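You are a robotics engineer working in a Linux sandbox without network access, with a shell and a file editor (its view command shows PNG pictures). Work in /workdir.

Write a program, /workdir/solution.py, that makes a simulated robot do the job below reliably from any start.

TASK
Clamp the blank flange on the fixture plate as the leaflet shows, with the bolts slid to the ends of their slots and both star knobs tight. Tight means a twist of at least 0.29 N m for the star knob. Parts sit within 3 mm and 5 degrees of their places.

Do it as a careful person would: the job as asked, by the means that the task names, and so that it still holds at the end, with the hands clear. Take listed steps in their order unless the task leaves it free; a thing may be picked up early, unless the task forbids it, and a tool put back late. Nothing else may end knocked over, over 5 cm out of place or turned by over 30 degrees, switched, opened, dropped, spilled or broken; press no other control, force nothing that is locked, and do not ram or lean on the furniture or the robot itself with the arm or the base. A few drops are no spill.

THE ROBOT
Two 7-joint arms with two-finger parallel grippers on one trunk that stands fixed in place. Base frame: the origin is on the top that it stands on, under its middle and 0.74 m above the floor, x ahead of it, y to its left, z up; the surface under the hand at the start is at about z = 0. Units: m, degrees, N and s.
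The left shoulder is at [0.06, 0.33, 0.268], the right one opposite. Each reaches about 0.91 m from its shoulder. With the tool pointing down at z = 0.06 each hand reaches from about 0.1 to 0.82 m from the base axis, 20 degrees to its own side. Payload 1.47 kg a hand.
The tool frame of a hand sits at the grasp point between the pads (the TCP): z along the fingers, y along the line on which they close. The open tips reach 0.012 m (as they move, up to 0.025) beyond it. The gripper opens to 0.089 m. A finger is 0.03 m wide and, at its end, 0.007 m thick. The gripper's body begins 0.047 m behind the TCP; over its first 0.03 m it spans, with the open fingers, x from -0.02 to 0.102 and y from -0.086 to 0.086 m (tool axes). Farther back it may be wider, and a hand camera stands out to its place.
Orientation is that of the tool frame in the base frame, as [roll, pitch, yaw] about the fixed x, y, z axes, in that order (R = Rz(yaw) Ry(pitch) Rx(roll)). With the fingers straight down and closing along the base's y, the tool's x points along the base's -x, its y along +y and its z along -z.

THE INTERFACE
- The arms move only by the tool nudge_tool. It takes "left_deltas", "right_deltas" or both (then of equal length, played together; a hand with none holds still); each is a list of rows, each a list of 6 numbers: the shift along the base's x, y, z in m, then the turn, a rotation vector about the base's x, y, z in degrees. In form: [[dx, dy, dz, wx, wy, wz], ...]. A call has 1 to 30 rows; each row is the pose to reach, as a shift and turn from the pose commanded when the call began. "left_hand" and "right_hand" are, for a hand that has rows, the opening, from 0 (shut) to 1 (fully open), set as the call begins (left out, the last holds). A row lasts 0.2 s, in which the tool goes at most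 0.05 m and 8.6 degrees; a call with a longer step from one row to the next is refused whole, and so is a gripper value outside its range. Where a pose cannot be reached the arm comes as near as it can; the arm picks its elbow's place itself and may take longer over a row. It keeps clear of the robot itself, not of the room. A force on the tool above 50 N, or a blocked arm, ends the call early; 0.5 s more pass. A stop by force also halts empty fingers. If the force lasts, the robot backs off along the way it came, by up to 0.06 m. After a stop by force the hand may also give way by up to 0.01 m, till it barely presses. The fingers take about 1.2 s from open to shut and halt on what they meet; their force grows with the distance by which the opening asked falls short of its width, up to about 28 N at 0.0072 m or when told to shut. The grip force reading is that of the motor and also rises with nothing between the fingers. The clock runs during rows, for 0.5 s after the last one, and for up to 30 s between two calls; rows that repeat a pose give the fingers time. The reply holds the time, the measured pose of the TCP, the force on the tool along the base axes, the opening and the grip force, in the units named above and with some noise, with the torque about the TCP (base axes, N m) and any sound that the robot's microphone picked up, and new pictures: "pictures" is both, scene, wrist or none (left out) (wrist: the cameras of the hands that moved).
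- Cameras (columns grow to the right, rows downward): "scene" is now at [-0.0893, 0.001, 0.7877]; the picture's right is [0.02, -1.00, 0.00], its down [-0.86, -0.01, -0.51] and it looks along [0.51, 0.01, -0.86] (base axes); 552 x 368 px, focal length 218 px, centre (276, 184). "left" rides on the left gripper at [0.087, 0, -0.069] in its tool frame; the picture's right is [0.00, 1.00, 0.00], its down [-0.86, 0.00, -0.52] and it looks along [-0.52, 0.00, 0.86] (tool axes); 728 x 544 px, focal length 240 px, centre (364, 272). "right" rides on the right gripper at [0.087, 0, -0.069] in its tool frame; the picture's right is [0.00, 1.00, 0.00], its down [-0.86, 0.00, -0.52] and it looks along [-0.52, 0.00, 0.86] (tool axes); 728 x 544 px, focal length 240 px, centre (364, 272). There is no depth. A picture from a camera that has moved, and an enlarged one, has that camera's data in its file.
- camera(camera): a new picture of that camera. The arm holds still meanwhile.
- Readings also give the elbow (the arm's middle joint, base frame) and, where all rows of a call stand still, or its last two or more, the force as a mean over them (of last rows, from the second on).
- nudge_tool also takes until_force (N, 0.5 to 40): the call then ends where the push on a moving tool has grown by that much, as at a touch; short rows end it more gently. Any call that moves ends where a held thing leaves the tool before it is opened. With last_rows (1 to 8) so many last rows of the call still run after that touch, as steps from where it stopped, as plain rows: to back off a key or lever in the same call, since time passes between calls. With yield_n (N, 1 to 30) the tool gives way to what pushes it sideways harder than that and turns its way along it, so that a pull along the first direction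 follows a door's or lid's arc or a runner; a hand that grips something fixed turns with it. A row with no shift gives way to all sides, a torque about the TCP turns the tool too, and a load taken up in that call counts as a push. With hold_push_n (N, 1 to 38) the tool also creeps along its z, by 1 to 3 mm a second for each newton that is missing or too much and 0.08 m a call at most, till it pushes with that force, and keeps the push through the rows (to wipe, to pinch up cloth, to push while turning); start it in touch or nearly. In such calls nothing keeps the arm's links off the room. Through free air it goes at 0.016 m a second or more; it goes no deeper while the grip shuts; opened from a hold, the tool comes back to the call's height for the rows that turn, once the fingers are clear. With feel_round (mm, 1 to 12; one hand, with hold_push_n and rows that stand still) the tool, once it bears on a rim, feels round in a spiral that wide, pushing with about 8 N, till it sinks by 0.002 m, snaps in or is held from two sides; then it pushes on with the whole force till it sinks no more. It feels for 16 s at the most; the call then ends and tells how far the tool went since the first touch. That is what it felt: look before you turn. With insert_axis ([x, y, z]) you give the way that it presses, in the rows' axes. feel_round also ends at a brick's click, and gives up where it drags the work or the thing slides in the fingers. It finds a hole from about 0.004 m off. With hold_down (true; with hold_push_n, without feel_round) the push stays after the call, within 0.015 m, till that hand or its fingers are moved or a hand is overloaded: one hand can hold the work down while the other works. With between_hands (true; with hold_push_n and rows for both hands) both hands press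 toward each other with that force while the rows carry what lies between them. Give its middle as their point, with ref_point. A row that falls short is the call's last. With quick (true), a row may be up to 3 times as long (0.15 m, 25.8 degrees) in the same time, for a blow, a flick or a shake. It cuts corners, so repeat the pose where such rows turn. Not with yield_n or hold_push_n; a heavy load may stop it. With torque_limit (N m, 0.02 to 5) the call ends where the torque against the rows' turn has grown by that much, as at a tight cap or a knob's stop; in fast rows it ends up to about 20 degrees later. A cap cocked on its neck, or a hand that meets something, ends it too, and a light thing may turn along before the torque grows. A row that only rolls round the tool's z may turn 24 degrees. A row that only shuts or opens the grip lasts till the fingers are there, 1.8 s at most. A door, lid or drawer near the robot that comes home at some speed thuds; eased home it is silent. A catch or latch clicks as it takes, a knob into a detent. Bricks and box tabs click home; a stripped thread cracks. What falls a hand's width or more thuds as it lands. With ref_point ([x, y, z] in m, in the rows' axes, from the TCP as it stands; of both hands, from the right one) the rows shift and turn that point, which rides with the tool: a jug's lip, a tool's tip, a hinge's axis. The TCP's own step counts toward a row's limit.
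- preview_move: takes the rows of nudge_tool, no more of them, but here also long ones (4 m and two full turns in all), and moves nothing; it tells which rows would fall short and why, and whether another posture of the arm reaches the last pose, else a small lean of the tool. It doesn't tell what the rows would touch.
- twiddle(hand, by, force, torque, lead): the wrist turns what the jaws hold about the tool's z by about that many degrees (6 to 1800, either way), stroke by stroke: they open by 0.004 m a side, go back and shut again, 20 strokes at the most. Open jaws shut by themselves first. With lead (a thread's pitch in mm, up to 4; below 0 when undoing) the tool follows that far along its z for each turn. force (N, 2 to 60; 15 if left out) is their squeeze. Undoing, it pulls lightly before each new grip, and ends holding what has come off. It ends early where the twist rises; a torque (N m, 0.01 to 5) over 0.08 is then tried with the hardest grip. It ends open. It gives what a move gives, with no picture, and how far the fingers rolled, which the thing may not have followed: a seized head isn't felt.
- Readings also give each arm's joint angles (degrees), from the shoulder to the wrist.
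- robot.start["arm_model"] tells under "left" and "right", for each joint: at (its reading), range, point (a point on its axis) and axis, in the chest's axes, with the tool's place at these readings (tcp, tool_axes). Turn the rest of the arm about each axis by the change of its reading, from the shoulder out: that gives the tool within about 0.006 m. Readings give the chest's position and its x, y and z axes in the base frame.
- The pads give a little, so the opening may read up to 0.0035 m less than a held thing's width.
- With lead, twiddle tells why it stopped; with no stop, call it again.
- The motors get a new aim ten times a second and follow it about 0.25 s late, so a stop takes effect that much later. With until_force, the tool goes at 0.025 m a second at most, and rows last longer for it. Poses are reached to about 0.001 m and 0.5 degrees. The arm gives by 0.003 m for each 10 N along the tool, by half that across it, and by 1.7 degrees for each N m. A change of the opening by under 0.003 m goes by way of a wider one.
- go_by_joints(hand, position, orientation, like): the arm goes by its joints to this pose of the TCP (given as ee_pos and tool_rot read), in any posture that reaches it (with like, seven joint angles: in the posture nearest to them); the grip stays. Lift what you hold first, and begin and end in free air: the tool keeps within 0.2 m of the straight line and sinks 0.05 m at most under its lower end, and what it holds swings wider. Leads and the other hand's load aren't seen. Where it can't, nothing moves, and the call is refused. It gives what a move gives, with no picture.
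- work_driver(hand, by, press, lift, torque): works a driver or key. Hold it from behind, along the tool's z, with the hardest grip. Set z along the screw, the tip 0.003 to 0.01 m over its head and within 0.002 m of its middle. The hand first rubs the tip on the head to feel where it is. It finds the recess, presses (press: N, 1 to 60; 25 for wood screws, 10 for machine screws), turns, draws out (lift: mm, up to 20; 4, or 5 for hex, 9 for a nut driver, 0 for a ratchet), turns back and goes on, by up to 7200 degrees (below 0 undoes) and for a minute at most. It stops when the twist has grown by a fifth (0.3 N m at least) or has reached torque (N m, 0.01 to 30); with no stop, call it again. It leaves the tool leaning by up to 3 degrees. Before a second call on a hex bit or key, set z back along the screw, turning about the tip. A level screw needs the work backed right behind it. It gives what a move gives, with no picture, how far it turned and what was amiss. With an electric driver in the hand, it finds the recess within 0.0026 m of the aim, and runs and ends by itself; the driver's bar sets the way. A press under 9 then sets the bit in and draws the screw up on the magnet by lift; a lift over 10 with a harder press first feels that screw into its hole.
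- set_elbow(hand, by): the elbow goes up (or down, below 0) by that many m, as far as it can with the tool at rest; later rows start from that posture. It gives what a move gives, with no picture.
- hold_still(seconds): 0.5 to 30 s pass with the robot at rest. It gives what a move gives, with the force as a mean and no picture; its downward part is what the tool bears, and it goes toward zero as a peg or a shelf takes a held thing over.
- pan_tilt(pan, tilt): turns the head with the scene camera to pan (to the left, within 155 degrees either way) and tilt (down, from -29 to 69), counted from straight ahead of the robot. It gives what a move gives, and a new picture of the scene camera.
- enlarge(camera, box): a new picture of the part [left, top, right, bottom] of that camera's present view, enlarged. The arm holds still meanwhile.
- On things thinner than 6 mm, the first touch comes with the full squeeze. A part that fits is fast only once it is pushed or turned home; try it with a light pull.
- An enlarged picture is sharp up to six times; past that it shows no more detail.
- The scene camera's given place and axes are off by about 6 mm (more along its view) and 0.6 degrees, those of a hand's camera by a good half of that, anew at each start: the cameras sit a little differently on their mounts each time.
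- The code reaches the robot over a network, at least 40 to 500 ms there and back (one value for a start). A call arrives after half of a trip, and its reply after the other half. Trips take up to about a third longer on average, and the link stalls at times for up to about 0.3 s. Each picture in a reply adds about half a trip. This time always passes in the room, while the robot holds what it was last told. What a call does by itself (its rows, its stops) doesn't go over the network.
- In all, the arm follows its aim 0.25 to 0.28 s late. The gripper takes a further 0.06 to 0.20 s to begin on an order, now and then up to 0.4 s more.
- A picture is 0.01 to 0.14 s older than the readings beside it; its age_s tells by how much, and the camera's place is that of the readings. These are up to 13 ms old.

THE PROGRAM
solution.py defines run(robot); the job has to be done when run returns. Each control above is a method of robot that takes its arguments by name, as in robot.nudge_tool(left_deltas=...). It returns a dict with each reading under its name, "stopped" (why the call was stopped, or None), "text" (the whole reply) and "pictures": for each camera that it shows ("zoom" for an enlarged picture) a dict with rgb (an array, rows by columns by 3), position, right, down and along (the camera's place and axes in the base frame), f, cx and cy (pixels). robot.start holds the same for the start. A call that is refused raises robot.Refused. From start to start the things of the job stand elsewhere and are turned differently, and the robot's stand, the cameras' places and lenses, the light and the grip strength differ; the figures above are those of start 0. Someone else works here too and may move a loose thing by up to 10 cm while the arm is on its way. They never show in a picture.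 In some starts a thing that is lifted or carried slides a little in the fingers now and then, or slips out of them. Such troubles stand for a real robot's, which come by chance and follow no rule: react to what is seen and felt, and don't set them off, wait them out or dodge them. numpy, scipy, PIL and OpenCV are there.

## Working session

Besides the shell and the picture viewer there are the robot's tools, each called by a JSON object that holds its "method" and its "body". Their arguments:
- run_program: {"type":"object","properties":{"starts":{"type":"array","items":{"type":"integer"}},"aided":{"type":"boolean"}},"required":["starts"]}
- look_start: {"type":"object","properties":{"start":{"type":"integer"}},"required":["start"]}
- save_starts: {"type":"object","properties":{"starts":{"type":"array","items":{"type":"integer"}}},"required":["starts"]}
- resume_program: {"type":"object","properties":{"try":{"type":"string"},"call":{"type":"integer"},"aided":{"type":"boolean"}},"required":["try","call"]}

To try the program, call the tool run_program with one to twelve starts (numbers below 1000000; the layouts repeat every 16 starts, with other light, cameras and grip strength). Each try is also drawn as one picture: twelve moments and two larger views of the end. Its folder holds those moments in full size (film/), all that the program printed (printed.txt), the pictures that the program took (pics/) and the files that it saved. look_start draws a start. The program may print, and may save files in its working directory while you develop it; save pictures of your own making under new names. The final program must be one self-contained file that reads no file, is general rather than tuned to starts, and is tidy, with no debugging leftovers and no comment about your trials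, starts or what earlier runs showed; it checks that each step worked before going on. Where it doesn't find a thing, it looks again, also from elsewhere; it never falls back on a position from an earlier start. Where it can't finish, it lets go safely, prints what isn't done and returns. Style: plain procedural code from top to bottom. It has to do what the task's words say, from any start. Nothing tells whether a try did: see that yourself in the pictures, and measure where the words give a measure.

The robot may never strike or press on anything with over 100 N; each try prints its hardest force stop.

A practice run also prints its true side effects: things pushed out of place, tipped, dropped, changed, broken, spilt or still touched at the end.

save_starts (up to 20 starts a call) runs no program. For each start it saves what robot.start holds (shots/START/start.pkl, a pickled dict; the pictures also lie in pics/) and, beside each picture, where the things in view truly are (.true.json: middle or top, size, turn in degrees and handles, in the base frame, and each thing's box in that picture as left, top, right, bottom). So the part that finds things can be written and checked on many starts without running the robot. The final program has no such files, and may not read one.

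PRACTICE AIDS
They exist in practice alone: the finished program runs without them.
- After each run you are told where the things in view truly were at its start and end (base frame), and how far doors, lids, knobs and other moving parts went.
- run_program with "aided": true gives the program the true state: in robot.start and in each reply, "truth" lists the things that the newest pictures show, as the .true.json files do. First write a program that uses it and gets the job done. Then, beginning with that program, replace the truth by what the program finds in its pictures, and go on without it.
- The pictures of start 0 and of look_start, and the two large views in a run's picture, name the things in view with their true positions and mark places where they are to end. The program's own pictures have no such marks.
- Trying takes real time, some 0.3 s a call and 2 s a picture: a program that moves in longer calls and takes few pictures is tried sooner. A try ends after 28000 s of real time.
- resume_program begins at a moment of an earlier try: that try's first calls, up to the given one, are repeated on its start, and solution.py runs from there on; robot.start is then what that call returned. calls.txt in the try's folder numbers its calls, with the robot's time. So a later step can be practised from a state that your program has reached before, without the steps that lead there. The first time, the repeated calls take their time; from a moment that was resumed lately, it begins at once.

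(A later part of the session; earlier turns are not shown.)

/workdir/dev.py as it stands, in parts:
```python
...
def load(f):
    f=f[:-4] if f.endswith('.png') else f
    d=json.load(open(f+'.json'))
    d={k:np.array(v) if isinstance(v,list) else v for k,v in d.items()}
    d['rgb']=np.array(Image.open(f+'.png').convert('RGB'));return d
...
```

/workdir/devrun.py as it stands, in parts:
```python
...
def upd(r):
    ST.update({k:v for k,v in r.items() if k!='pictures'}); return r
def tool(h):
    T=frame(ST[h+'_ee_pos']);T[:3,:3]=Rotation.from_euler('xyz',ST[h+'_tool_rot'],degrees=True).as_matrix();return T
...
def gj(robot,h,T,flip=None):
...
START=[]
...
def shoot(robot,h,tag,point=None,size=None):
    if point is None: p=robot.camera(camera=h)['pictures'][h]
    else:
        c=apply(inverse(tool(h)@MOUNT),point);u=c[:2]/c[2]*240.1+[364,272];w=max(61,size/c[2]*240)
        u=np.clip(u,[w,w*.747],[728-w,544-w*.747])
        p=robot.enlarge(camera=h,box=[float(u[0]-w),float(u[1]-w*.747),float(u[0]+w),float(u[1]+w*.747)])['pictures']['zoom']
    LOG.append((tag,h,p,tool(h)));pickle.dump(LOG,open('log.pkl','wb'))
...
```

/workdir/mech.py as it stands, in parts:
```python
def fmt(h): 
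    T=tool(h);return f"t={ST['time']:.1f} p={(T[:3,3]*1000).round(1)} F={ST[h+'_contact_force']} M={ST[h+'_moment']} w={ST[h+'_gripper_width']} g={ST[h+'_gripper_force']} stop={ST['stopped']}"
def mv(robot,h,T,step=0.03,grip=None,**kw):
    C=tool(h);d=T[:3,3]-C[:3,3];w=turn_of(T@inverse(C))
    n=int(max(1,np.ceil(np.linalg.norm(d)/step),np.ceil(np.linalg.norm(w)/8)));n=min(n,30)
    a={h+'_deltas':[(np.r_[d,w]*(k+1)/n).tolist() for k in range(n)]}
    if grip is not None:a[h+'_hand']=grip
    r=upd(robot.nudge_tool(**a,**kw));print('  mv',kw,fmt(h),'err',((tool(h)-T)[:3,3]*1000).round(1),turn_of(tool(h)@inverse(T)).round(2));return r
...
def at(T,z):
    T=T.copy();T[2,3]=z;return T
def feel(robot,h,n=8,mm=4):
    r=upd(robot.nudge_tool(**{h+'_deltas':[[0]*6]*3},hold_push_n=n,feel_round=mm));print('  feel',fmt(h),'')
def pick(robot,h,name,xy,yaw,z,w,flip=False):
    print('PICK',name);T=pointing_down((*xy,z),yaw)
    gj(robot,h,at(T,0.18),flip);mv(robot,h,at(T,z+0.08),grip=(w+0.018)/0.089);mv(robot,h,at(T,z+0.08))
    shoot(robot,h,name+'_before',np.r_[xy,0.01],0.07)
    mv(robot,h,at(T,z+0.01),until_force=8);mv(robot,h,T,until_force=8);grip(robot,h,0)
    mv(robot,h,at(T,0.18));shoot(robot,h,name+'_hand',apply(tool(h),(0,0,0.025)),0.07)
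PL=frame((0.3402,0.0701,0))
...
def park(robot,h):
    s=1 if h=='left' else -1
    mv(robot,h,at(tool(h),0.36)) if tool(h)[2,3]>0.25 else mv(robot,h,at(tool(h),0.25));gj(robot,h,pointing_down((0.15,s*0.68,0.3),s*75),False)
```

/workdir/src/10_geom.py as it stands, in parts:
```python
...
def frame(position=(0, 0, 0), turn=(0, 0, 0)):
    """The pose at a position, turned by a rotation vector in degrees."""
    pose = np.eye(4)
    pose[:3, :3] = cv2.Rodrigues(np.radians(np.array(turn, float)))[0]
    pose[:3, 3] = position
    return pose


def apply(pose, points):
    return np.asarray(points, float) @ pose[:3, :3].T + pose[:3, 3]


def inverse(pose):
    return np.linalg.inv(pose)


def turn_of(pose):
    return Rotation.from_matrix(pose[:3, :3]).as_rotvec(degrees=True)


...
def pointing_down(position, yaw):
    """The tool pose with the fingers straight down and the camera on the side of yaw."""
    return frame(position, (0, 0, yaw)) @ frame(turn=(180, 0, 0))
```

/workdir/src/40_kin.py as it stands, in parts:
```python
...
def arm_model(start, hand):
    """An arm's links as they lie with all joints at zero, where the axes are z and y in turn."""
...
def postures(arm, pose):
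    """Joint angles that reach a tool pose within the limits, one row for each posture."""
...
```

View /workdir/pics/m.png

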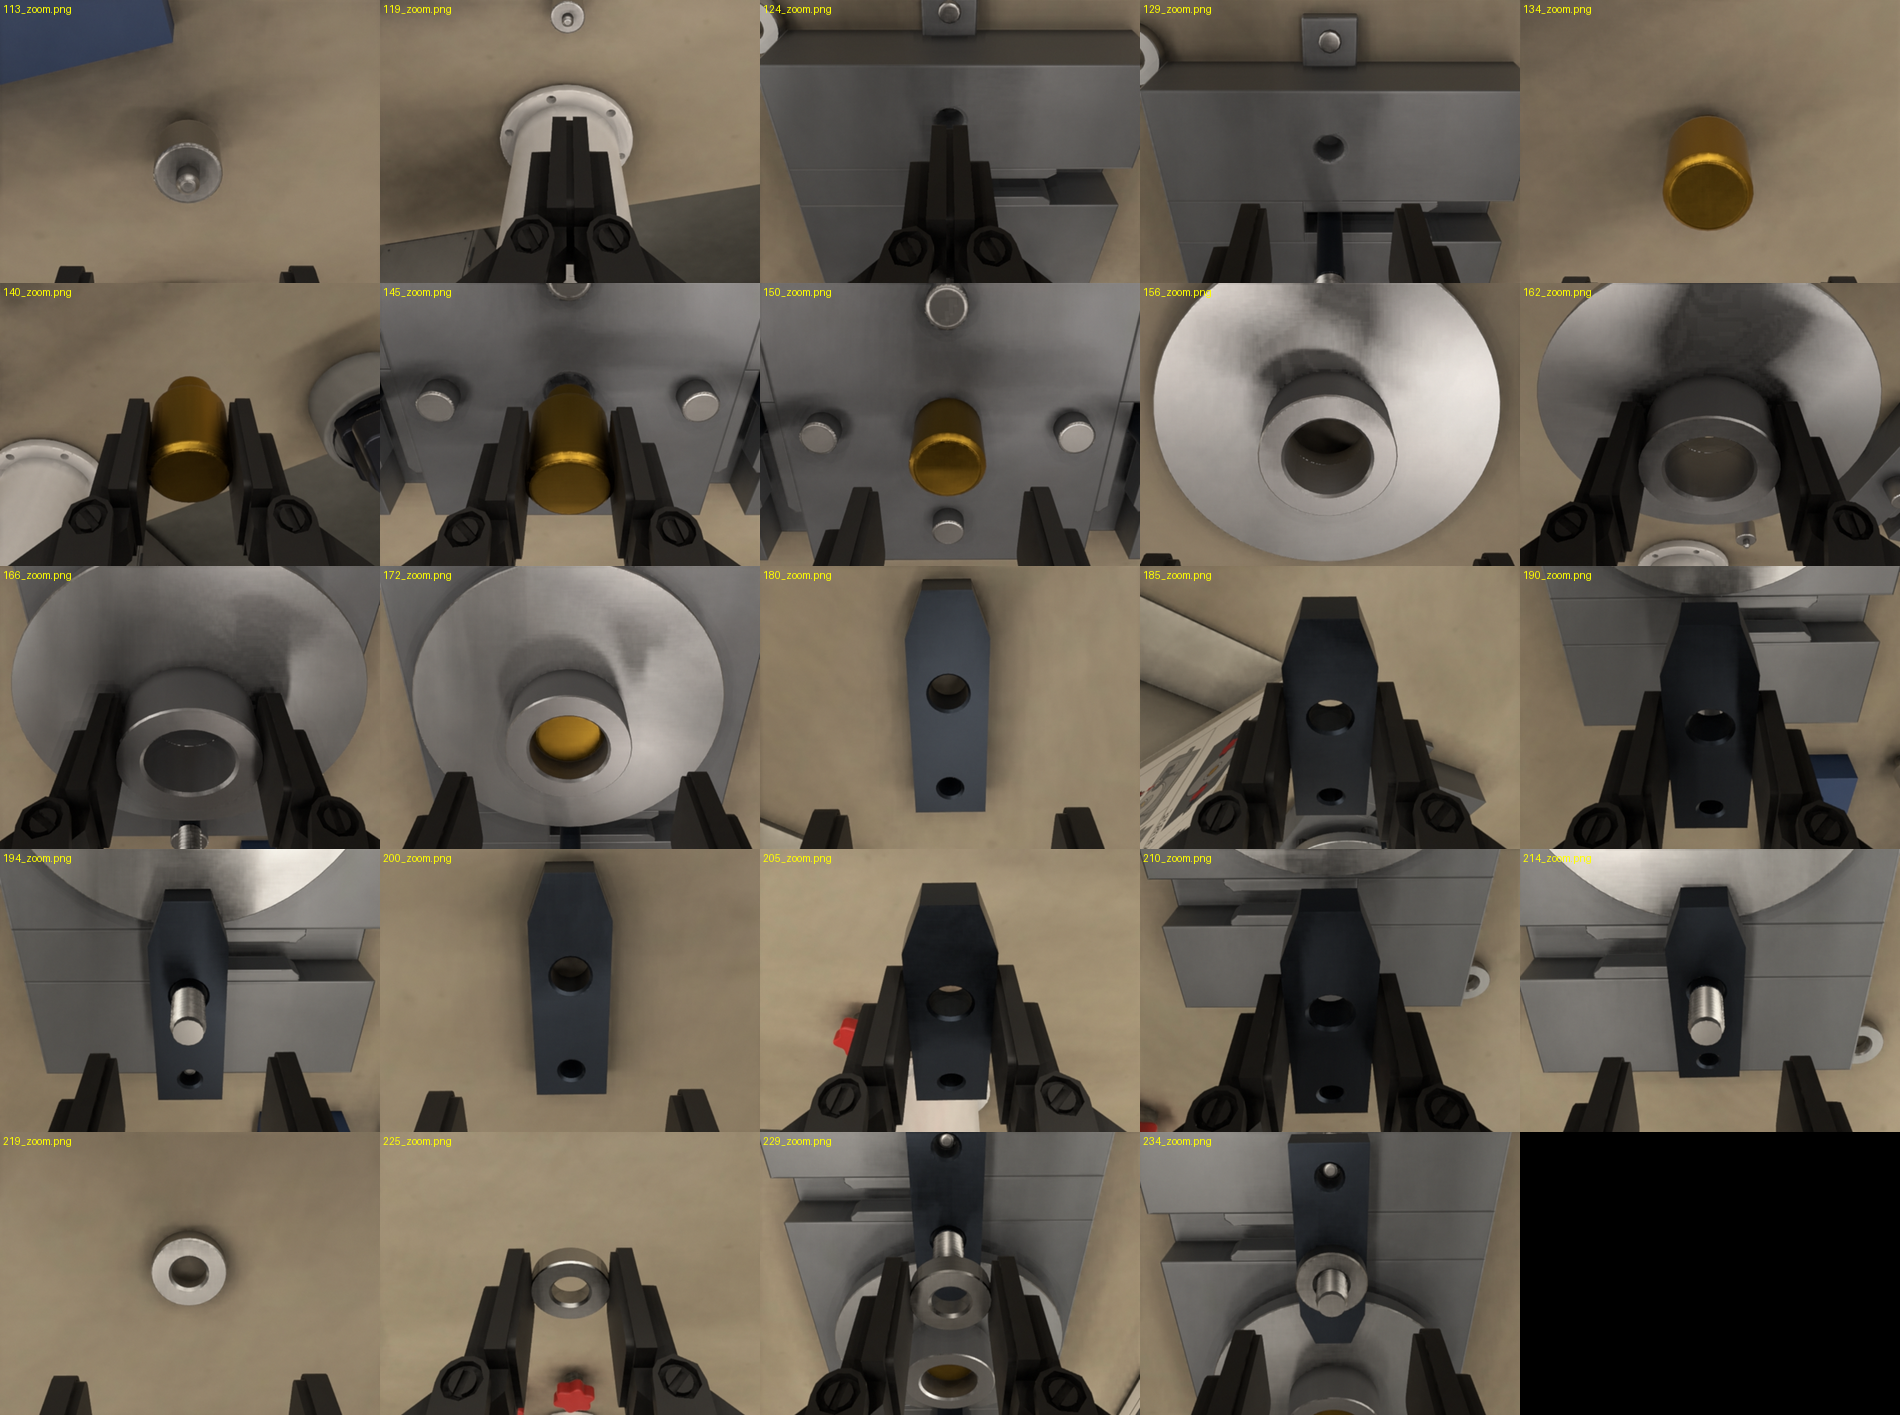

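```bash
cd /workdir && tail -2 runs/009_start0/calls.txt
cat > exp.py <<'EOF'
def run(robot):
    START.append(pickle.load(open('/workdir/shots/0/start.pkl','rb')) if 'arm_model' not in robot.start else robot.start);upd(robot.start)
    park(robot,'right');h='left'
    gj(robot,h,pointing_down((0.3,0.0,0.25),-25),False)
    pick(robot,h,'knob',(0.170,-0.248),35-60,0.040,0.045)
    T=PL@pointing_down((0,0.087,0.040+0.090),0)
    gj(robot,h,at(T,0.18),False);mv(robot,h,at(T,0.138));mv(robot,h,at(T,0.134))
    shoot(robot,h,'knob_over',apply(tool(h),(0,0,0.03)),0.07)
    mv(robot,h,at(T,0.12),step=0.002,until_force=5)
    feel(robot,h,6,3)
    for k in range(8):
        r=upd(robot.twiddle(hand=h,by=720,lead=1.75,torque=0.4));print(r['text'].split('\n')[-1][:0],fmt(h),{k:v for k,v in r.items() if not k.startswith(('left','right','chest','head','text','pic','truth'))})
        print([l for l in r['text'].split('\n') if not l.startswith(('left','right','chest','head','time'))])
        shoot(robot,h,'knob_tw',apply(tool(h),(0,0,0.03)),0.07)
        if r['stopped']: break
EOF
cat src/10_geom.py src/20_model.py src/40_kin.py devrun.py mech.py exp.py > solution.py
```

```text
199 305.0 s enlarge
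200 306.3 s nudge_tool
```

{"method": "resume_program", "body": {"try": "runs/009_start0", "call": 200, "aided": true}}

```text
start 0: the program ran to its end; ended at 331 s after 20 calls; force stops 0; side effects: none; picture: runs/010_start0/film.png
truly, at the start (base frame, m): centring plug middle [0.177, 0.086, 0.023], turned 138.0 degrees; blank flange middle [0.459, 0.442, 0.016], turned 14.0 degrees; heel post middle [0.369, 0.296, 0.02], turned -12.0 degrees; slot bolt middle [0.362, -0.402, 0.039], turned -164.0 degrees; clamp strap middle [0.513, -0.228, 0.007], turned 117.0 degrees; thick washer middle [0.429, -0.09, 0.004], turned -49.0 degrees; heel post middle [0.194, 0.296, 0.02], turned -94.0 degrees; slot bolt middle [0.377, -0.215, 0.039], turned 136.0 degrees; clamp strap middle [0.363, -0.321, 0.007], turned -175.0 degrees; thick washer middle [0.509, -0.327, 0.004], turned 34.0 degrees; star knob middle [0.17, -0.248, 0.015], turned 35.0 degrees; star knob middle [0.198, -0.332, 0.015], turned -132.0 degrees; leaflet middle [0.607, 0.069, 0.133], turned -95.0 degrees; pin holder middle [0.265, 0.37, 0.011], turned -90.0 degrees
truly, at the end (base frame, m): centring plug middle [0.34, 0.07, 0.043], turned 167.0 degrees; blank flange middle [0.34, 0.07, 0.06], turned -97.0 degrees; heel post middle [0.34, 0.198, 0.042], turned -101.0 degrees; slot bolt middle [0.34, -0.017, 0.051], turned -90.0 degrees; clamp strap middle [0.341, 0.165, 0.061], turned 91.0 degrees; thick washer middle [0.429, -0.09, 0.004], turned -49.0 degrees; heel post middle [0.194, 0.296, 0.02], turned -94.0 degrees; slot bolt middle [0.34, 0.157, 0.051], turned -180.0 degrees; clamp strap middle [0.337, -0.051, 0.079], turned 52.0 degrees; thick washer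 middle [0.341, 0.157, 0.072], turned 125.0 degrees; star knob middle [0.17, -0.248, 0.015], turned 35.0 degrees; star knob middle [0.198, -0.332, 0.015], turned -132.0 degrees; pin holder middle [0.265, 0.37, 0.011], turned -90.0 degrees; leaflet middle [0.607, 0.069, 0.133], turned -95.0 degrees
  mv {} t=287.5 p=[336.9 155.  252.1] F=[-0.2, 0.2, 0.5] M=[0.03, 0.0, 0.02] w=0.042 g=0.0 stop=None err [-0.3  1.5  2.1] [-0.   0.  -0.1]
gj right 3.4 s err [-0.7 -0.2 -0.1] [-0.   0.1 -0.1] [-74. -23.  -1. 127.  -1.  75.   0.] [-71.4, -22.9, -3.5, 127.5, -1.5, 75.3, 0.9] None
gj left 4.0 s err [0.3 0.  0.6] [0.  0.1 0. ] [ 49. -13.   5. 127.   1.  66.  28.] [48.9, -12.5, 4.7, 126.3, 1.2, 66.2, 27.9] None
PICK knob
refused [ 0.17  -0.248  0.18 ] [74. 25.  6. 92. -3. 63. 56.] it found no way there; nothing moved
  mv {} t=297.4 p=[ 198.3 -196.4  145.9] F=[0.4, 0.6, -0.7] M=[0.0, -0.02, -0.03] w=0.0623 g=0.0 stop=None err [28.3 51.6 25.9] [ 0.18  0.14 -0.  ]
  mv {} t=298.4 p=[ 198.5 -196.1  146.3] F=[0.3, -0.5, 0.4] M=[0.03, -0.02, 0.01] w=0.0623 g=0.1 stop=None err [28.5 51.9 26.3] [0.04 0.09 0.  ]
  mv {'until_force': 8} t=299.6 p=[ 198.6 -196.1  146.3] F=[0.2, 0.4, 1.1] M=[0.02, 0.0, -0.01] w=0.0623 g=0.1 stop=None err [28.6 51.9 96.3] [0.04 0.09 0.  ]
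  mv {'until_force': 8} t=300.4 p=[ 198.6 -196.1  146.3] F=[0.3, -0.4, -0.2] M=[0.03, 0.02, 0.01] w=0.0623 g=0.0 stop=None err [ 28.6  51.9 106.3] [0.04 0.09 0.  ]
  grip t=302.0 p=[ 198.6 -196.9  146. ] F=[0.0, 0.0, -0.6] M=[-0.02, 0.0, 0.03] w=0.0 g=22.7 stop=None
  mv {} t=302.9 p=[ 198.6 -196.9  146. ] F=[0.2, -0.3, 0.0] M=[-0.01, 0.01, -0.02] w=0.0 g=22.3 stop=None err [ 28.6  51.1 -34. ] [0.04 0.09 0.  ]
gj left 2.6 s err [ 0.3 -0.4 -0.2] [-0.1  0.1 -0.2] [ 32. -24.  -1. 149.  -0.  56.  32.] [31.7, -24.2, -0.1, 148.7, 0.1, 55.5, 31.4] None
  mv {} t=306.5 p=[338.5 155.6 137.4] F=[0.2, 0.2, -0.9] M=[0.0, -0.01, -0.03] w=0.0 g=22.6 stop=None err [-1.7 -1.5 -0.6] [ 0.  -0.2  0.4]
  mv {} t=307.4 p=[340.7 157.2 134.9] F=[-0.7, 0.1, 0.0] M=[0.01, 0.01, 0.0] w=0.0 g=23.0 stop=None err [0.5 0.1 0.9] [ 0.   0.2 -0.1]
  mv {'until_force': 5} t=310.6 p=[340.4 158.1 120.3] F=[0.9, 0.1, 0.9] M=[-0.03, 0.01, 0.01] w=0.0 g=22.0 stop=None err [0.2 1.  0.3] [-0.  -0.2 -0.1]
  feel t=328.3 p=[343.6 158.7 114.7] F=[-1.6, 2.0, 6.3] M=[0.0, 0.08, 0.01] w=0.0 g=22.1 stop=None 
 t=330.4 p=[342.4 158.8 114.4] F=[-0.1, 0.4, 0.4] M=[0.04, 0.05, -0.01] w=0.0 g=22.2 stop=the jaws are shut, and hold nothing {'stopped': 'the jaws are shut, and hold nothing', 'time': 330.4, 'fingers rolled': 0.0, 'strokes': 0}
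['fingers rolled: 0.0', 'strokes: 0', 'stopped: the jaws are shut, and hold nothing']
```

```bash
cd /workdir && cat > lay.py <<'EOF'
import json,numpy as np
def layout(k):
    th={}
    for c in ('scene','left','right'):
        for t in json.load(open(f'shots/{k}/pics/000_{c}.true.json'))['things']:
            th[(t['name'],tuple(t['centre']))]=t
    return list(th.values())
if __name__=='__main__':
  out=[]
  for k in range(16):
    for t in layout(k):
        x,y,_=t['centre']
        if t['name'] in('leaflet','pin holder'):continue
        r=np.hypot(x-.06,abs(y)-.33);a=np.degrees(np.arctan2(.33-abs(y),x-.06))
        if r<0.22: out.append((round(r,3),round(a),k,t['name'],x,y))
        if np.hypot(x+0.02,y)<0.17: print('mast',k,t['name'],x,y)
  for o in sorted(out):print(o)
EOF
python3 lay.py; python3 - <<'EOF'
import pickle
for k in range(16):
    s=pickle.load(open(f'/workdir/shots/{k}/start.pkl','rb'));print(k,s['chest position'],s['chest axes'][0],s['pictures']['scene']['position'],s['head pan, tilt'])
EOF
```

```text
mast 1 clamp strap 0.092 0.018
mast 3 slot bolt 0.106 -0.088
mast 5 thick washer 0.081 -0.099
mast 6 star knob 0.123 -0.078
mast 7 centring plug 0.101 0.089
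mast 7 heel post 0.09 -0.107
mast 8 slot bolt 0.094 0.073
mast 12 slot bolt 0.121 -0.048
mast 14 clamp strap 0.126 -0.002
(np.float64(0.092), -5, 3, 'thick washer', 0.152, -0.338)
(np.float64(0.095), 9, 14, 'slot bolt', 0.154, -0.315)
(np.float64(0.107), 6, 13, 'thick washer', 0.166, -0.318)
(np.float64(0.11), 70, 5, 'centring plug', 0.097, 0.226)
(np.float64(0.117), 6, 9, 'thick washer', 0.176, -0.317)
(np.float64(0.128), 56, 15, 'thick washer', 0.131, -0.224)
(np.float64(0.128), 59, 12, 'centring plug', 0.126, 0.22)
(np.float64(0.13), 38, 4, 'centring plug', 0.163, 0.25)
(np.float64(0.131), 9, 6, 'heel post', 0.189, 0.31)
(np.float64(0.132), -47, 3, 'star knob', 0.151, -0.426)
(np.float64(0.133), 68, 9, 'clamp strap', 0.11, -0.207)
(np.float64(0.135), 0, 2, 'star knob', 0.195, -0.329)
(np.float64(0.136), 46, 3, 'centring plug', 0.155, 0.232)
(np.float64(0.137), 37, 0, 'star knob', 0.17, -0.248)
(np.float64(0.138), -1, 0, 'star knob', 0.198, -0.332)
(np.float64(0.138), 14, 0, 'heel post', 0.194, 0.296)
(np.float64(0.141), -15, 11, 'star knob', 0.196, -0.367)
(np.float64(0.141), 26, 7, 'slot bolt', 0.187, -0.269)
(np.float64(0.143), -48, 10, 'slot bolt', 0.155, -0.437)
(np.float64(0.144), 32, 8, 'heel post', 0.182, 0.254)
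(np.float64(0.151), -72, 7, 'star knob', 0.107, -0.473)
(np.float64(0.151), 82, 8, 'clamp strap', 0.081, -0.18)
(np.float64(0.152), 76, 13, 'slot bolt', 0.097, -0.183)
(np.float64(0.158), 47, 11, 'centring plug', 0.167, 0.214)
(np.float64(0.158), 56, 6, 'slot bolt', 0.149, -0.199)
(np.float64(0.162), 57, 2, 'slot bolt', 0.148, -0.194)
(np.float64(0.166), -3, 3, 'clamp strap', 0.226, -0.34)
(np.float64(0.167), 79, 1, 'blank flange', 0.092, 0.166)
(np.float64(0.168), 27, 1, 'centring plug', 0.209, 0.253)
(np.float64(0.169), 16, 15, 'slot bolt', 0.222, -0.283)
(np.float64(0.171), 70, 15, 'heel post', 0.119, 0.17)
(np.float64(0.172), 7, 14, 'thick washer', 0.231, -0.309)
(np.float64(0.176), 61, 2, 'heel post', 0.145, 0.176)
(np.float64(0.178), 48, 1, 'thick washer', 0.179, -0.198)
(np.float64(0.188), 10, 1, 'star knob', 0.245, -0.296)
(np.float64(0.188), 44, 3, 'thick washer', 0.195, -0.199)
(np.float64(0.188), 56, 8, 'thick washer', 0.165, -0.174)
(np.float64(0.19), 68, 10, 'centring plug', 0.132, -0.154)
(np.float64(0.192), 31, 15, 'thick washer', 0.225, -0.232)
(np.float64(0.194), 35, 12, 'clamp strap', 0.22, -0.22)
(np.float64(0.206), 49, 6, 'heel post', 0.195, 0.174)
(np.float64(0.209), -25, 13, 'star knob', 0.249, -0.42)
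(np.float64(0.217), 25, 8, 'clamp strap', 0.257, -0.24)
(np.float64(0.218), -36, 1, 'star knob', 0.237, -0.458)
0 [-0.0001, 0.0001, 0.268] [1.0, 0.0004, 0.0] [-0.0893  0.001   0.7877] [0.8, 59.0]
1 [0.0001, -0.0, 0.2679] [1.0, 0.0004, 0.0] [-0.1012 -0.0054  0.7774] [-5.2, 68.0]
2 [-0.0001, 0.0001, 0.268] [1.0, 0.0004, 0.0] [-0.0916  0.0048  0.7855] [4.0, 60.8]
3 [-0.0001, -0.0, 0.2681] [1.0, 0.0, 0.0] [-0.0973 -0.0084  0.7807] [-7.6, 64.9]
4 [-0.0001, 0.0001, 0.2678] [1.0, 0.0, 0.0] [-0.0928  0.0172  0.7863] [14.4, 60.2]
5 [-0.0001, 0.0001, 0.2679] [1.0, 0.0004, 0.0] [-0.0953 -0.0041  0.7821] [-3.6, 63.8]
6 [0.0002, -0.0001, 0.2679] [1.0, 0.0004, 0.0] [-0.0948  0.0099  0.7832] [8.7, 62.8]
7 [0.0001, 0.0001, 0.2681] [1.0, 0.0004, 0.0] [-0.1025 -0.0257  0.7806] [-24.0, 65.1]
8 [-0.0, 0.0, 0.2681] [1.0, 0.0004, 0.0] [-0.0977  0.0131  0.7812] [11.9, 64.6]
9 [-0.0, 0.0001, 0.268] [1.0, 0.0004, 0.0] [-0.0934  0.0016  0.7836] [1.4, 62.4]
10 [-0.0001, 0.0001, 0.2679] [1.0, 0.0, 0.0] [-0.0975 -0.033   0.7876] [-27.9, 59.1]
11 [0.0, -0.0, 0.268] [1.0, 0.0, 0.0] [-0.0941 -0.0162  0.7848] [-13.8, 61.4]
12 [0.0001, 0.0002, 0.2679] [1.0, 0.0004, 0.0] [-0.0965 -0.0087  0.7814] [-7.7, 64.3]
13 [-0.0, 0.0, 0.2682] [1.0, 0.0004, 0.0] [-0.0937 -0.0015  0.7834] [-1.3, 62.6]
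14 [-0.0002, 0.0003, 0.268] [1.0, 0.0004, 0.0] [-0.0935  0.0041  0.7837] [3.6, 62.4]
15 [0.0, 0.0, 0.268] [1.0, 0.0, 0.0] [-0.0971 -0.008   0.7809] [-7.2, 64.8]
```

View /workdir/runs/010_start0/film.png

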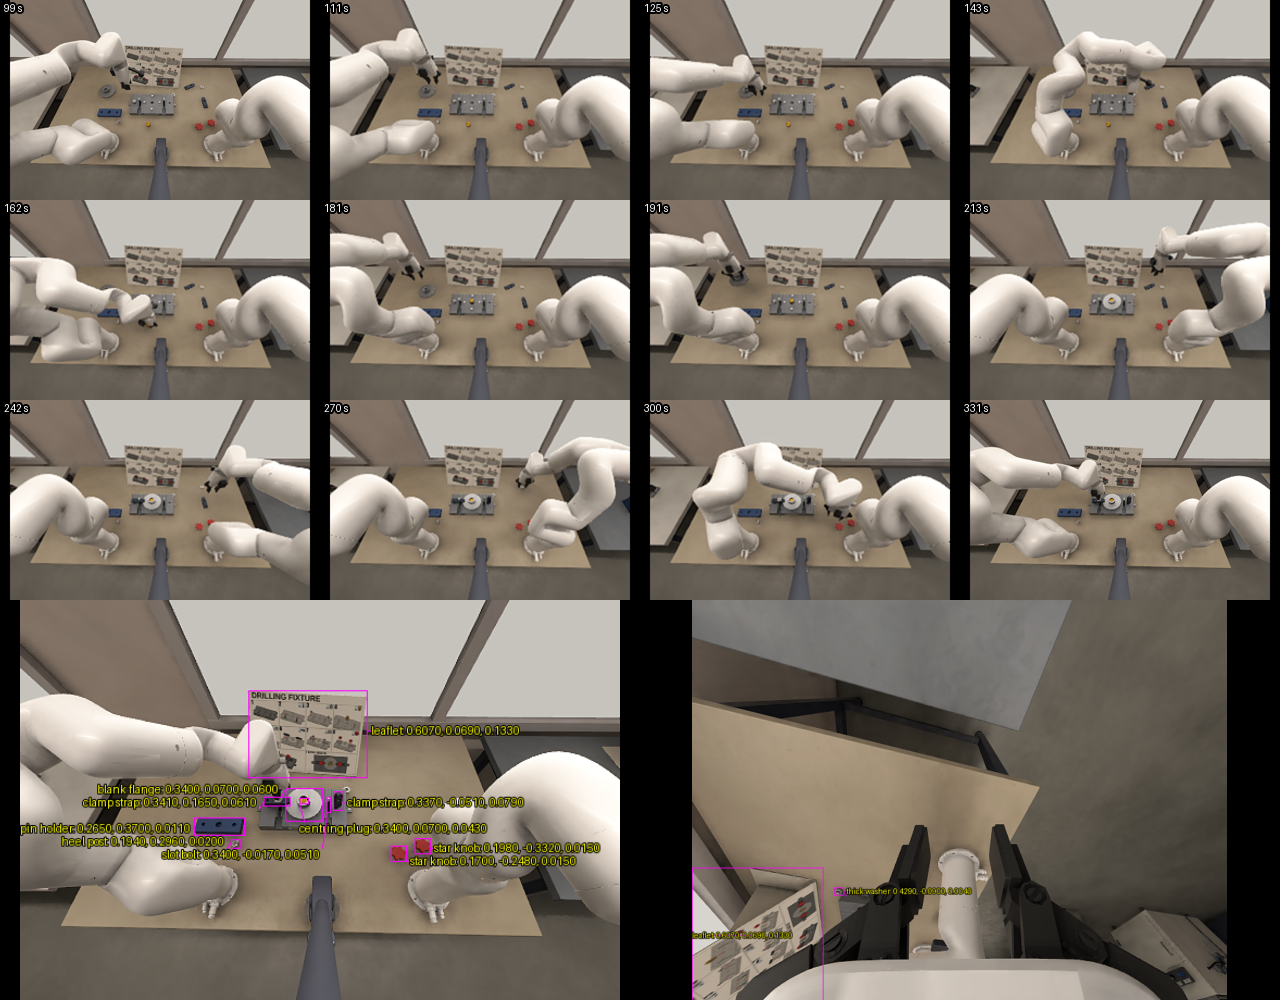

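```bash
cd /workdir && cat > exp.py <<'EOF'
def prev(robot,h,poses):
    C=tool(h)
    try: t=robot.preview_move(**{h+'_deltas':[np.r_[T[:3,3]-C[:3,3],turn_of(T@inverse(C))].tolist() for T in poses]})['text']
    except robot.Refused as e: t='REF '+str(e)
    return t
def tgt(r,a,z,yaw,tilt):
    p=np.array([0.06+r*np.cos(np.radians(a)),-0.33+r*np.sin(np.radians(a)),z])
    return pointing_down(p,yaw)@frame(turn=(0,tilt,0))
def run(robot):
    START.append(robot.start);upd(robot.start)
    park(robot,'left');h='right'
    import time
    for flip,yaw0 in ((True,180),(True,90),(True,20),(False,0),(False,90),(False,165)):
        S=tgt(0.3,0,0.2,yaw0,0)
        if not gj(robot,h,tgt(0.35,0,0.3,yaw0,0),flip): continue
        gj(robot,h,S,flip)
        for tilt in ((0,15,30,-15,-30) if yaw0!=90 else (0,)):
            for r in (0.21,0.18,0.15,0.13,0.11,0.09):
                T=tgt(r,0,0.03,yaw0,tilt)
                t=prev(robot,h,[T@frame((0,0,-0.06)),T])
                print(flip,yaw0,tilt,r,'zaxis',T[:3,2].round(2),len(postures(arm_model(START[0],h),T)),t[:330].replace('\n',' '))
                if 'every row' not in t and r<0.16: break
EOF
cat src/10_geom.py src/20_model.py src/40_kin.py devrun.py mech.py exp.py > solution.py
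```

```text
(no output)
```

{"method": "run_program", "body": {"starts": [0], "aided": true}}

```text
start 0: the program ran to its end; ended at 48 s after 95 calls; force stops 0; side effects: none; picture: runs/011_start0/film.png
truly, at the start (base frame, m): centring plug middle [0.177, 0.086, 0.023], turned 138.0 degrees; blank flange middle [0.459, 0.442, 0.016], turned 14.0 degrees; heel post middle [0.369, 0.296, 0.02], turned -12.0 degrees; slot bolt middle [0.362, -0.402, 0.039], turned -164.0 degrees; clamp strap middle [0.513, -0.228, 0.007], turned 117.0 degrees; thick washer middle [0.429, -0.09, 0.004], turned -49.0 degrees; heel post middle [0.194, 0.296, 0.02], turned -94.0 degrees; slot bolt middle [0.377, -0.215, 0.039], turned 136.0 degrees; clamp strap middle [0.363, -0.321, 0.007], turned -175.0 degrees; thick washer middle [0.509, -0.327, 0.004], turned 34.0 degrees; star knob middle [0.17, -0.248, 0.015], turned 35.0 degrees; star knob middle [0.198, -0.332, 0.015], turned -132.0 degrees; leaflet middle [0.607, 0.069, 0.133], turned -95.0 degrees; pin holder middle [0.265, 0.37, 0.011], turned -90.0 degrees
truly, at the end (base frame, m): centring plug middle [0.177, 0.086, 0.023], turned 138.0 degrees; blank flange middle [0.459, 0.442, 0.016], turned 14.0 degrees; heel post middle [0.369, 0.296, 0.02], turned -12.0 degrees; slot bolt middle [0.362, -0.402, 0.039], turned -164.0 degrees; clamp strap middle [0.513, -0.228, 0.007], turned 117.0 degrees; thick washer middle [0.429, -0.09, 0.004], turned -49.0 degrees; heel post middle [0.194, 0.296, 0.02], turned -94.0 degrees; slot bolt middle [0.377, -0.215, 0.039], turned 136.0 degrees; clamp strap middle [0.363, -0.321, 0.007], turned -175.0 degrees; thick washer middle [0.509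, -0.327, 0.004], turned 34.0 degrees; star knob middle [0.17, -0.248, 0.015], turned 35.0 degrees; star knob middle [0.198, -0.332, 0.015], turned -132.0 degrees; pin holder middle [0.265, 0.37, 0.011], turned -90.0 degrees
15 zaxis [-0.25  0.07 -0.97] 110 right hand would fall short: row 2 (row 2: the arm would meet the robot's body; short by 0.019 m and 0.0 degrees; no clear posture reaches the last pose from here; it does with the tool turned by [-14.0, 4.0, 4.0] degrees about the base axes)
False 165 30 0.21 zaxis [-0.48  0.13 -0.87] 109 every row is in reach
False 165 30 0.18 zaxis [-0.48  0.13 -0.87] 114 every row is in reach
False 165 30 0.15 zaxis [-0.48  0.13 -0.87] 119 every row is in reach
False 165 30 0.13 zaxis [-0.48  0.13 -0.87] 121 every row is in reach
False 165 30 0.11 zaxis [-0.48  0.13 -0.87] 122 right hand would fall short: row 2 (row 2: the arm would meet the robot's body; short by 0.031 m and 0.0 degrees; no clear posture reaches the last pose from here; it does with the tool turned by [-6.0, 13.0, 5.0] degrees about the base axes)
False 165 -15 0.21 zaxis [ 0.25 -0.07 -0.97] 87 right hand would fall short: row 1, 2 (row 1: joint 2, 4 at its end (1 is at the shoulder); short by 0.018 m and 2.0 degrees; another posture of the arm reaches the last pose)
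False 165 -15 0.18 zaxis [ 0.25 -0.07 -0.97] 57 right hand would fall short: row 1, 2 (row 1: joint 4 at its end (1 is at the shoulder); short by 0.038 m and 3.0 degrees; no clear posture reaches the last pose from here; it does with the tool turned by [-7.0, 13.0, -3.0] degrees about the base axes)
False 165 -15 0.15 zaxis [ 0.25 -0.07 -0.97] 35 right hand would fall short: row 1, 2 (row 1: joint 4 at its end (1 is at the shoulder); short by 0.063 m and 5.0 degrees; no clear posture reaches the last pose from here; it does with the tool turned by [-14.0, 26.0, -6.0] degrees about the base axes)
False 165 -30 0.21 zaxis [ 0.48 -0.13 -0.87] 40 right hand would fall short: row 1, 2 (row 1: joint 4 at its end (1 is at the shoulder); short by 0.061 m and 10.0 degrees; no clear posture reaches the last pose from here; it does with the tool turned by [4.0, 14.0, 0.0] degrees about the base axes)
False 165 -30 0.18 zaxis [ 0.48 -0.13 -0.87] 0 right hand would fall short: row 1, 2 (row 1: joint 4 at its end (1 is at the shoulder); short by 0.094 m and 14.0 degrees; no clear posture reaches the last pose from here; it does with the tool turned by [-25.0, 7.0, -15.0] degrees about the base axes)
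False 165 -30 0.15 zaxis [ 0.48 -0.13 -0.87] 0 right hand would fall short: row 1, 2 (row 1: joint 2, 4 at its end (1 is at the shoulder); short by 0.094 m and 13.0 degrees; no clear posture reaches the last pose from here)
```

```bash
cd /workdir && cat runs/011_start0/printed.txt | cut -c1-330
```

```text
  mv {} t=0.8 p=[375.9 104.5 360.8] F=[0.2, -0.9, -0.5] M=[-0.02, 0.04, 0.05] w=0.0889 g=0.1 stop=None err [-1.3 -0.8  0.8] [0. 0. 0.]
gj left 3.7 s err [-0.8  0.  -0.3] [-0.2 -0.3  0.2] [-74. -23.  -1. 128.  -1.  75.  -0.] [-71.2, -22.8, -3.9, 127.4, -1.2, 75.5, 0.8] None
gj right 5.0 s err [ 0.1 -0.1  0. ] [-0.1  0.  -0.2] [-114.  -42.   76.  104. -140.  -89.  -44.] [-113.8, -41.1, 76.3, 103.8, -140.4, -88.3, -43.0] None
gj right 1.3 s err [ 0.2  0.2 -0.4] [0. 0. 0.] [-101.  -40.   73.  128. -139.  -71.  -48.] [-100.6, -38.8, 73.8, 127.6, -140.2, -70.4, -46.7] None
True 180 0 0.21 zaxis [ 0.  0. -1.] 100 every row is in reach
True 180 0 0.18 zaxis [ 0.  0. -1.] 84 right hand would fall short: row 2 (row 2: the arm would meet the robot's body; short by 0.052 m and 0.0 degrees; no clear posture reaches the last pose from here; it does with the tool turned by [-11.0, 11.0, 0.0] degrees about the base axes)
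True 180 0 0.15 zaxis [ 0.  0. -1.] 88 right hand would fall short: row 1, 2 (row 1: the arm would meet the robot's body; short by 0.027 m and 0.0 degrees; no clear posture reaches the last pose from here; it does with the tool turned by [-21.0, 21.0, 0.0] degrees about the base axes)
True 180 15 0.21 zaxis [-0.26  0.   -0.97] 112 every row is in reach
True 180 15 0.18 zaxis [-0.26  0.   -0.97] 116 every row is in reach
True 180 15 0.15 zaxis [-0.26  0.   -0.97] 116 right hand would fall short: row 1, 2 (row 1: the arm would meet the robot's body; short by 0.051 m and 5.0 degrees; no clear posture reaches the last pose from here; it does with the tool turned by [-10.0, 11.0, 3.0] degrees about the base axes)
True 180 30 0.21 zaxis [-0.5   0.   -0.87] 112 every row is in reach
True 180 30 0.18 zaxis [-0.5   0.   -0.87] 116 every row is in reach
True 180 30 0.15 zaxis [-0.5   0.   -0.87] 120 every row is in reach
True 180 30 0.13 zaxis [-0.5   0.   -0.87] 124 every row is in reach
True 180 30 0.11 zaxis [-0.5   0.   -0.87] 124 right hand would fall short: row 2 (row 2: the arm would meet the robot's body; short by 0.027 m and 0.0 degrees; no clear posture reaches the last pose from here; it does with the tool turned by [-9.0, 11.0, 5.0] degrees about the base axes)
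True 180 -15 0.21 zaxis [ 0.26  0.   -0.97] 78 right hand would fall short: row 1, 2 (row 1: the arm would meet the robot's body; short by 0.019 m and 2.0 degrees; no clear posture reaches the last pose from here; it does with the tool turned by [-10.0, 11.0, -3.0] degrees about the base axes)
True 180 -15 0.18 zaxis [ 0.26  0.   -0.97] 34 right hand would fall short: row 1, 2 (row 1: the arm would meet the robot's body; short by 0.046 m and 4.0 degrees; no clear posture reaches the last pose from here; it does with the tool turned by [-20.0, 21.0, -5.0] degrees about the base axes)
True 180 -15 0.15 zaxis [ 0.26  0.   -0.97] 14 right hand would fall short: row 1, 2 (row 1: the arm would meet the robot's body; short by 0.063 m and 5.0 degrees; no clear posture reaches the last pose from here)
True 180 -30 0.21 zaxis [ 0.5   0.   -0.87] 4 right hand would fall short: row 1, 2 (row 1: the arm would meet the robot's body; short by 0.041 m and 8.0 degrees; no clear posture reaches the last pose from here; it does with the tool turned by [-18.0, 21.0, -11.0] degrees about the base axes)
True 180 -30 0.18 zaxis [ 0.5   0.   -0.87] 0 right hand would fall short: row 1, 2 (row 1: the arm would meet the robot's body; short by 0.08 m and 13.0 degrees; no clear posture reaches the last pose from here)
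True 180 -30 0.15 zaxis [ 0.5   0.   -0.87] 0 right hand would fall short: row 1, 2 (row 1: the arm would meet the robot's body; short by 0.096 m and 13.0 degrees; no clear posture reaches the last pose from here)
gj right 9.1 s err [ 0.1 -0.4 -0.4] [-0.1  0.1 -0. ] [113. -40. -77. 104. 141. -88. 132.] [112.8, -37.3, -78.8, 103.2, 143.4, -86.3, 129.6] None
gj right 1.3 s err [-0.2  0.4 -0.1] [ 0.1 -0.2  0.1] [100. -38. -74. 127. 141. -70. 136.] [98.6, -35.0, -74.2, 127.2, 143.4, -68.1, 133.0] None
True 90 0 0.21 zaxis [ 0. -0. -1.] 94 every row is in reach
True 90 0 0.18 zaxis [ 0. -0. -1.] 72 every row is in reach
True 90 0 0.15 zaxis [ 0. -0. -1.] 74 right hand would fall short: row 1, 2 (row 1: the arm would meet the robot's body; short by 0.011 m and 0.0 degrees; no clear posture reaches the last pose from here; it does with the tool turned by [0.0, 15.0, 0.0] degrees about the base axes)
gj right 6.8 s err [ 0.4 -0.2 -0.3] [ 0.1  0.1 -0.1] [-114.  -42.   76.  104. -140.  -89.  116.] [-114.3, -41.9, 75.9, 103.9, -139.6, -88.9, 116.1] None
gj right 1.3 s err [-0.6 -0.1 -0.2] [0.2 0.1 0.1] [-101.  -40.   73.  128. -139.  -71.  112.] [-101.6, -41.0, 73.2, 128.0, -138.4, -71.9, 110.9] None
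True 20 0 0.21 zaxis [ 0. -0. -1.] 86 every row is in reach
True 20 0 0.18 zaxis [ 0. -0. -1.] 70 every row is in reach
True 20 0 0.15 zaxis [ 0. -0. -1.] 74 right hand would fall short: row 2 (row 2: the arm would meet the robot's body; short by 0.009 m and 0.0 degrees; another posture of the arm reaches the last pose)
True 20 15 0.21 zaxis [ 0.24  0.09 -0.97] 73 every row is in reach
True 20 15 0.18 zaxis [ 0.24  0.09 -0.97] 45 every row is in reach
True 20 15 0.15 zaxis [ 0.24  0.09 -0.97] 20 right hand would fall short: row 1, 2 (row 1: the arm would meet the robot's body; short by 0.049 m and 4.0 degrees; no clear posture reaches the last pose from here; it does with the tool turned by [14.0, 5.0, 4.0] degrees about the base axes)
True 20 30 0.21 zaxis [ 0.47  0.17 -0.87] 36 right hand would fall short: row 1, 2 (row 1: the arm would meet the robot's body; short by 0.019 m and 4.0 degrees; no clear posture reaches the last pose from here; it does with the tool turned by [12.0, 4.0, 8.0] degrees about the base axes)
True 20 30 0.18 zaxis [ 0.47  0.17 -0.87] 0 right hand would fall short: row 1, 2 (row 1: the arm would meet the robot's body; short by 0.047 m and 8.0 degrees; no clear posture reaches the last pose from here; it does with the tool turned by [12.0, 4.0, 8.0] degrees about the base axes)
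True 20 30 0.15 zaxis [ 0.47  0.17 -0.87] 0 right hand would fall short: row 1, 2 (row 1: the arm would meet the robot's body; short by 0.064 m and 9.0 degrees; no clear posture reaches the last pose from here; it does with the tool turned by [24.0, 9.0, 15.0] degrees about the base axes)
True 20 -15 0.21 zaxis [-0.24 -0.09 -0.97] 117 every row is in reach
True 20 -15 0.18 zaxis [-0.24 -0.09 -0.97] 119 every row is in reach
True 20 -15 0.15 zaxis [-0.24 -0.09 -0.97] 100 every row is in reach
True 20 -15 0.13 zaxis [-0.24 -0.09 -0.97] 80 every row is in reach
True 20 -15 0.11 zaxis [-0.24 -0.09 -0.97] 74 right hand would fall short: row 2 (row 2: the arm would meet the robot's body; short by 0.05 m and 0.0 degrees; another posture of the arm reaches the last pose)
True 20 -30 0.21 zaxis [-0.47 -0.17 -0.87] 118 every row is in reach
True 20 -30 0.18 zaxis [-0.47 -0.17 -0.87] 124 every row is in reach
True 20 -30 0.15 zaxis [-0.47 -0.17 -0.87] 125 every row is in reach
True 20 -30 0.13 zaxis [-0.47 -0.17 -0.87] 128 every row is in reach
True 20 -30 0.11 zaxis [-0.47 -0.17 -0.87] 129 every row is in reach
True 20 -30 0.09 zaxis [-0.47 -0.17 -0.87] 118 right hand would fall short: row 2 (row 2: the arm would meet the robot's body; short by 0.031 m and 0.0 degrees; no clear posture reaches the last pose from here)
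gj right 5.8 s err [-0.3 -0.2 -0.4] [ 0.  -0.2  0.1] [  0. -25.  -0. 129.  -0.  76.   0.] [-0.1, -25.4, 0.1, 129.6, 0.0, 75.5, -0.2] None
gj right 1.3 s err [0.2 0.3 0.1] [0.  0.  0.1] [  0. -33.  -0. 151.  -0.  61.   0.] [-0.1, -32.6, 0.1, 151.2, 0.1, 61.4, -0.2] None
False 0 0 0.21 zaxis [ 0. -0. -1.] 92 every row is in reach
False 0 0 0.18 zaxis [ 0. -0. -1.] 76 every row is in reach
False 0 0 0.15 zaxis [ 0. -0. -1.] 80 right hand would fall short: row 2 (row 2: joint 2, 4 at its end (1 is at the shoulder); short by 0.057 m and 0.0 degrees; another posture of the arm reaches the last pose)
False 0 15 0.21 zaxis [ 0.26 -0.   -0.97] 74 right hand would fall short: row 1, 2 (row 1: joint 2, 4 at its end (1 is at the shoulder); short by 0.021 m and 2.0 degrees; another posture of the arm reaches the last pose)
False 0 15 0.18 zaxis [ 0.26 -0.   -0.97] 32 right hand would fall short: row 1, 2 (row 1: joint 2, 4 at its end (1 is at the shoulder); short by 0.039 m and 4.0 degrees; another posture of the arm reaches the last pose)
False 0 15 0.15 zaxis [ 0.26 -0.   -0.97] 12 right hand would fall short: row 1, 2 (row 1: joint 2, 4 at its end (1 is at the shoulder); short by 0.058 m and 4.0 degrees; no clear posture reaches the last pose from here; it does with the tool turned by [-10.0, 11.0, -3.0] degrees about the base axes)
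False 0 30 0.21 zaxis [ 0.5  -0.   -0.87] 4 right hand would fall short: row 1, 2 (row 1: joint 2, 4 at its end (1 is at the shoulder); short by 0.064 m and 12.0 degrees; no clear posture reaches the last pose from here; it does with the tool turned by [0.0, 15.0, 0.0] degrees about the base axes)
False 0 30 0.18 zaxis [ 0.5  -0.   -0.87] 0 right hand would fall short: row 1, 2 (row 1: joint 4 at its end (1 is at the shoulder); short by 0.093 m and 15.0 degrees; no clear posture reaches the last pose from here; it does with the tool turned by [0.0, 15.0, 0.0] degrees about the base axes)
False 0 30 0.15 zaxis [ 0.5  -0.   -0.87] 0 right hand would fall short: row 1, 2 (row 1: joint 2, 4 at its end (1 is at the shoulder); short by 0.099 m and 14.0 degrees; no clear posture reaches the last pose from here; it does with the tool turned by [0.0, 30.0, 0.0] degrees about the base axes)
False 0 -15 0.21 zaxis [-0.26 -0.   -0.97] 121 every row is in reach
False 0 -15 0.18 zaxis [-0.26 -0.   -0.97] 125 every row is in reach
False 0 -15 0.15 zaxis [-0.26 -0.   -0.97] 108 every row is in reach
False 0 -15 0.13 zaxis [-0.26 -0.   -0.97] 88 every row is in reach
False 0 -15 0.11 zaxis [-0.26 -0.   -0.97] 76 every row is in reach
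False 0 -15 0.09 zaxis [-0.26 -0.   -0.97] 80 right hand would fall short: row 2 (row 2: the arm would meet the robot's body; short by 0.047 m and 0.0 degrees; no clear posture reaches the last pose from here; it does with the tool turned by [-10.0, 11.0, 3.0] degrees about the base axes)
False 0 -30 0.21 zaxis [-0.5  -0.   -0.87] 121 every row is in reach
False 0 -30 0.18 zaxis [-0.5  -0.   -0.87] 125 every row is in reach
False 0 -30 0.15 zaxis [-0.5  -0.   -0.87] 129 every row is in reach
False 0 -30 0.13 zaxis [-0.5  -0.   -0.87] 133 every row is in reach
False 0 -30 0.11 zaxis [-0.5  -0.   -0.87] 133 every row is in reach
False 0 -30 0.09 zaxis [-0.5  -0.   -0.87] 124 every row is in reach
gj right 5.1 s err [-0.3 -0.4  0.2] [-0.1 -0.1  0. ] [ -6. -25.   5. 129.   2.  76. -92.] [-4.3, -25.4, 3.6, 129.5, 1.5, 75.8, -91.5] None
gj right 1.3 s err [-0.5  0.3 -0.5] [-0.1 -0.1  0. ] [ -4. -33.   4. 151.   2.  61. -92.] [-3.2, -32.9, 3.1, 151.5, 1.8, 61.2, -91.4] None
False 90 0 0.21 zaxis [ 0. -0. -1.] 94 every row is in reach
False 90 0 0.18 zaxis [ 0. -0. -1.] 72 every row is in reach
False 90 0 0.15 zaxis [ 0. -0. -1.] 74 right hand would fall short: row 1, 2 (row 1: the arm would meet the robot's body; short by 0.011 m and 0.0 degrees; no clear posture reaches the last pose from here; it does with the tool turned by [0.0, 15.0, 0.0] degrees about the base axes)
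gj right 2.4 s err [ 0.  -0.4  0.3] [ 0.2 -0.1  0.1] [  14.  -26.  -12.  129.   -5.   76. -160.] [13.4, -25.8, -11.1, 129.3, -4.7, 76.0, -160.5] None
gj right 1.3 s err [0.4 0.  0.2] [ 0.2 -0.1  0. ] [  10.  -33.   -9.  151.   -6.   62. -160.] [9.8, -33.1, -9.1, 151.2, -5.4, 61.5, -160.2] None
False 165 0 0.21 zaxis [ 0.  0. -1.] 98 every row is in reach
False 165 0 0.18 zaxis [ 0.  0. -1.] 84 every row is in reach
False 165 0 0.15 zaxis [ 0.  0. -1.] 86 right hand would fall short: row 1, 2 (row 1: the arm would meet the robot's body; short by 0.032 m and 0.0 degrees; no clear posture reaches the last pose from here; it does with the tool turned by [-8.0, 13.0, 0.0] degrees about the base axes)
False 165 15 0.21 zaxis [-0.25  0.07 -0.97] 111 every row is in reach
False 165 15 0.18 zaxis [-0.25  0.07 -0.97] 115 every row is in reach
False 165 15 0.15 zaxis [-0.25  0.07 -0.97] 110 right hand would fall short: row 2 (row 2: the arm would meet the robot's body; short by 0.019 m and 0.0 degrees; no clear posture reaches the last pose from here; it does with the tool turned by [-14.0, 4.0, 4.0] degrees about the base axes)
False 165 30 0.21 zaxis [-0.48  0.13 -0.87] 109 every row is in reach
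False 165 30 0.18 zaxis [-0.48  0.13 -0.87] 114 every row is in reach
False 165 30 0.15 zaxis [-0.48  0.13 -0.87] 119 every row is in reach
False 165 30 0.13 zaxis [-0.48  0.13 -0.87] 121 every row is in reach
False 165 30 0.11 zaxis [-0.48  0.13 -0.87] 122 right hand would fall short: row 2 (row 2: the arm would meet the robot's body; short by 0.031 m and 0.0 degrees; no clear posture reaches the last pose from here; it does with the tool turned by [-6.0, 13.0, 5.0] degrees about the base axes)
False 165 -15 0.21 zaxis [ 0.25 -0.07 -0.97] 87 right hand would fall short: row 1, 2 (row 1: joint 2, 4 at its end (1 is at the shoulder); short by 0.018 m and 2.0 degrees; another posture of the arm reaches the last pose)
False 165 -15 0.18 zaxis [ 0.25 -0.07 -0.97] 57 right hand would fall short: row 1, 2 (row 1: joint 4 at its end (1 is at the shoulder); short by 0.038 m and 3.0 degrees; no clear posture reaches the last pose from here; it does with the tool turned by [-7.0, 13.0, -3.0] degrees about the base axes)
False 165 -15 0.15 zaxis [ 0.25 -0.07 -0.97] 35 right hand would fall short: row 1, 2 (row 1: joint 4 at its end (1 is at the shoulder); short by 0.063 m and 5.0 degrees; no clear posture reaches the last pose from here; it does with the tool turned by [-14.0, 26.0, -6.0] degrees about the base axes)
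False 165 -30 0.21 zaxis [ 0.48 -0.13 -0.87] 40 right hand would fall short: row 1, 2 (row 1: joint 4 at its end (1 is at the shoulder); short by 0.061 m and 10.0 degrees; no clear posture reaches the last pose from here; it does with the tool turned by [4.0, 14.0, 0.0] degrees about the base axes)
False 165 -30 0.18 zaxis [ 0.48 -0.13 -0.87] 0 right hand would fall short: row 1, 2 (row 1: joint 4 at its end (1 is at the shoulder); short by 0.094 m and 14.0 degrees; no clear posture reaches the last pose from here; it does with the tool turned by [-25.0, 7.0, -15.0] degrees about the base axes)
False 165 -30 0.15 zaxis [ 0.48 -0.13 -0.87] 0 right hand would fall short: row 1, 2 (row 1: joint 2, 4 at its end (1 is at the shoulder); short by 0.094 m and 13.0 degrees; no clear posture reaches the last pose from here)
```

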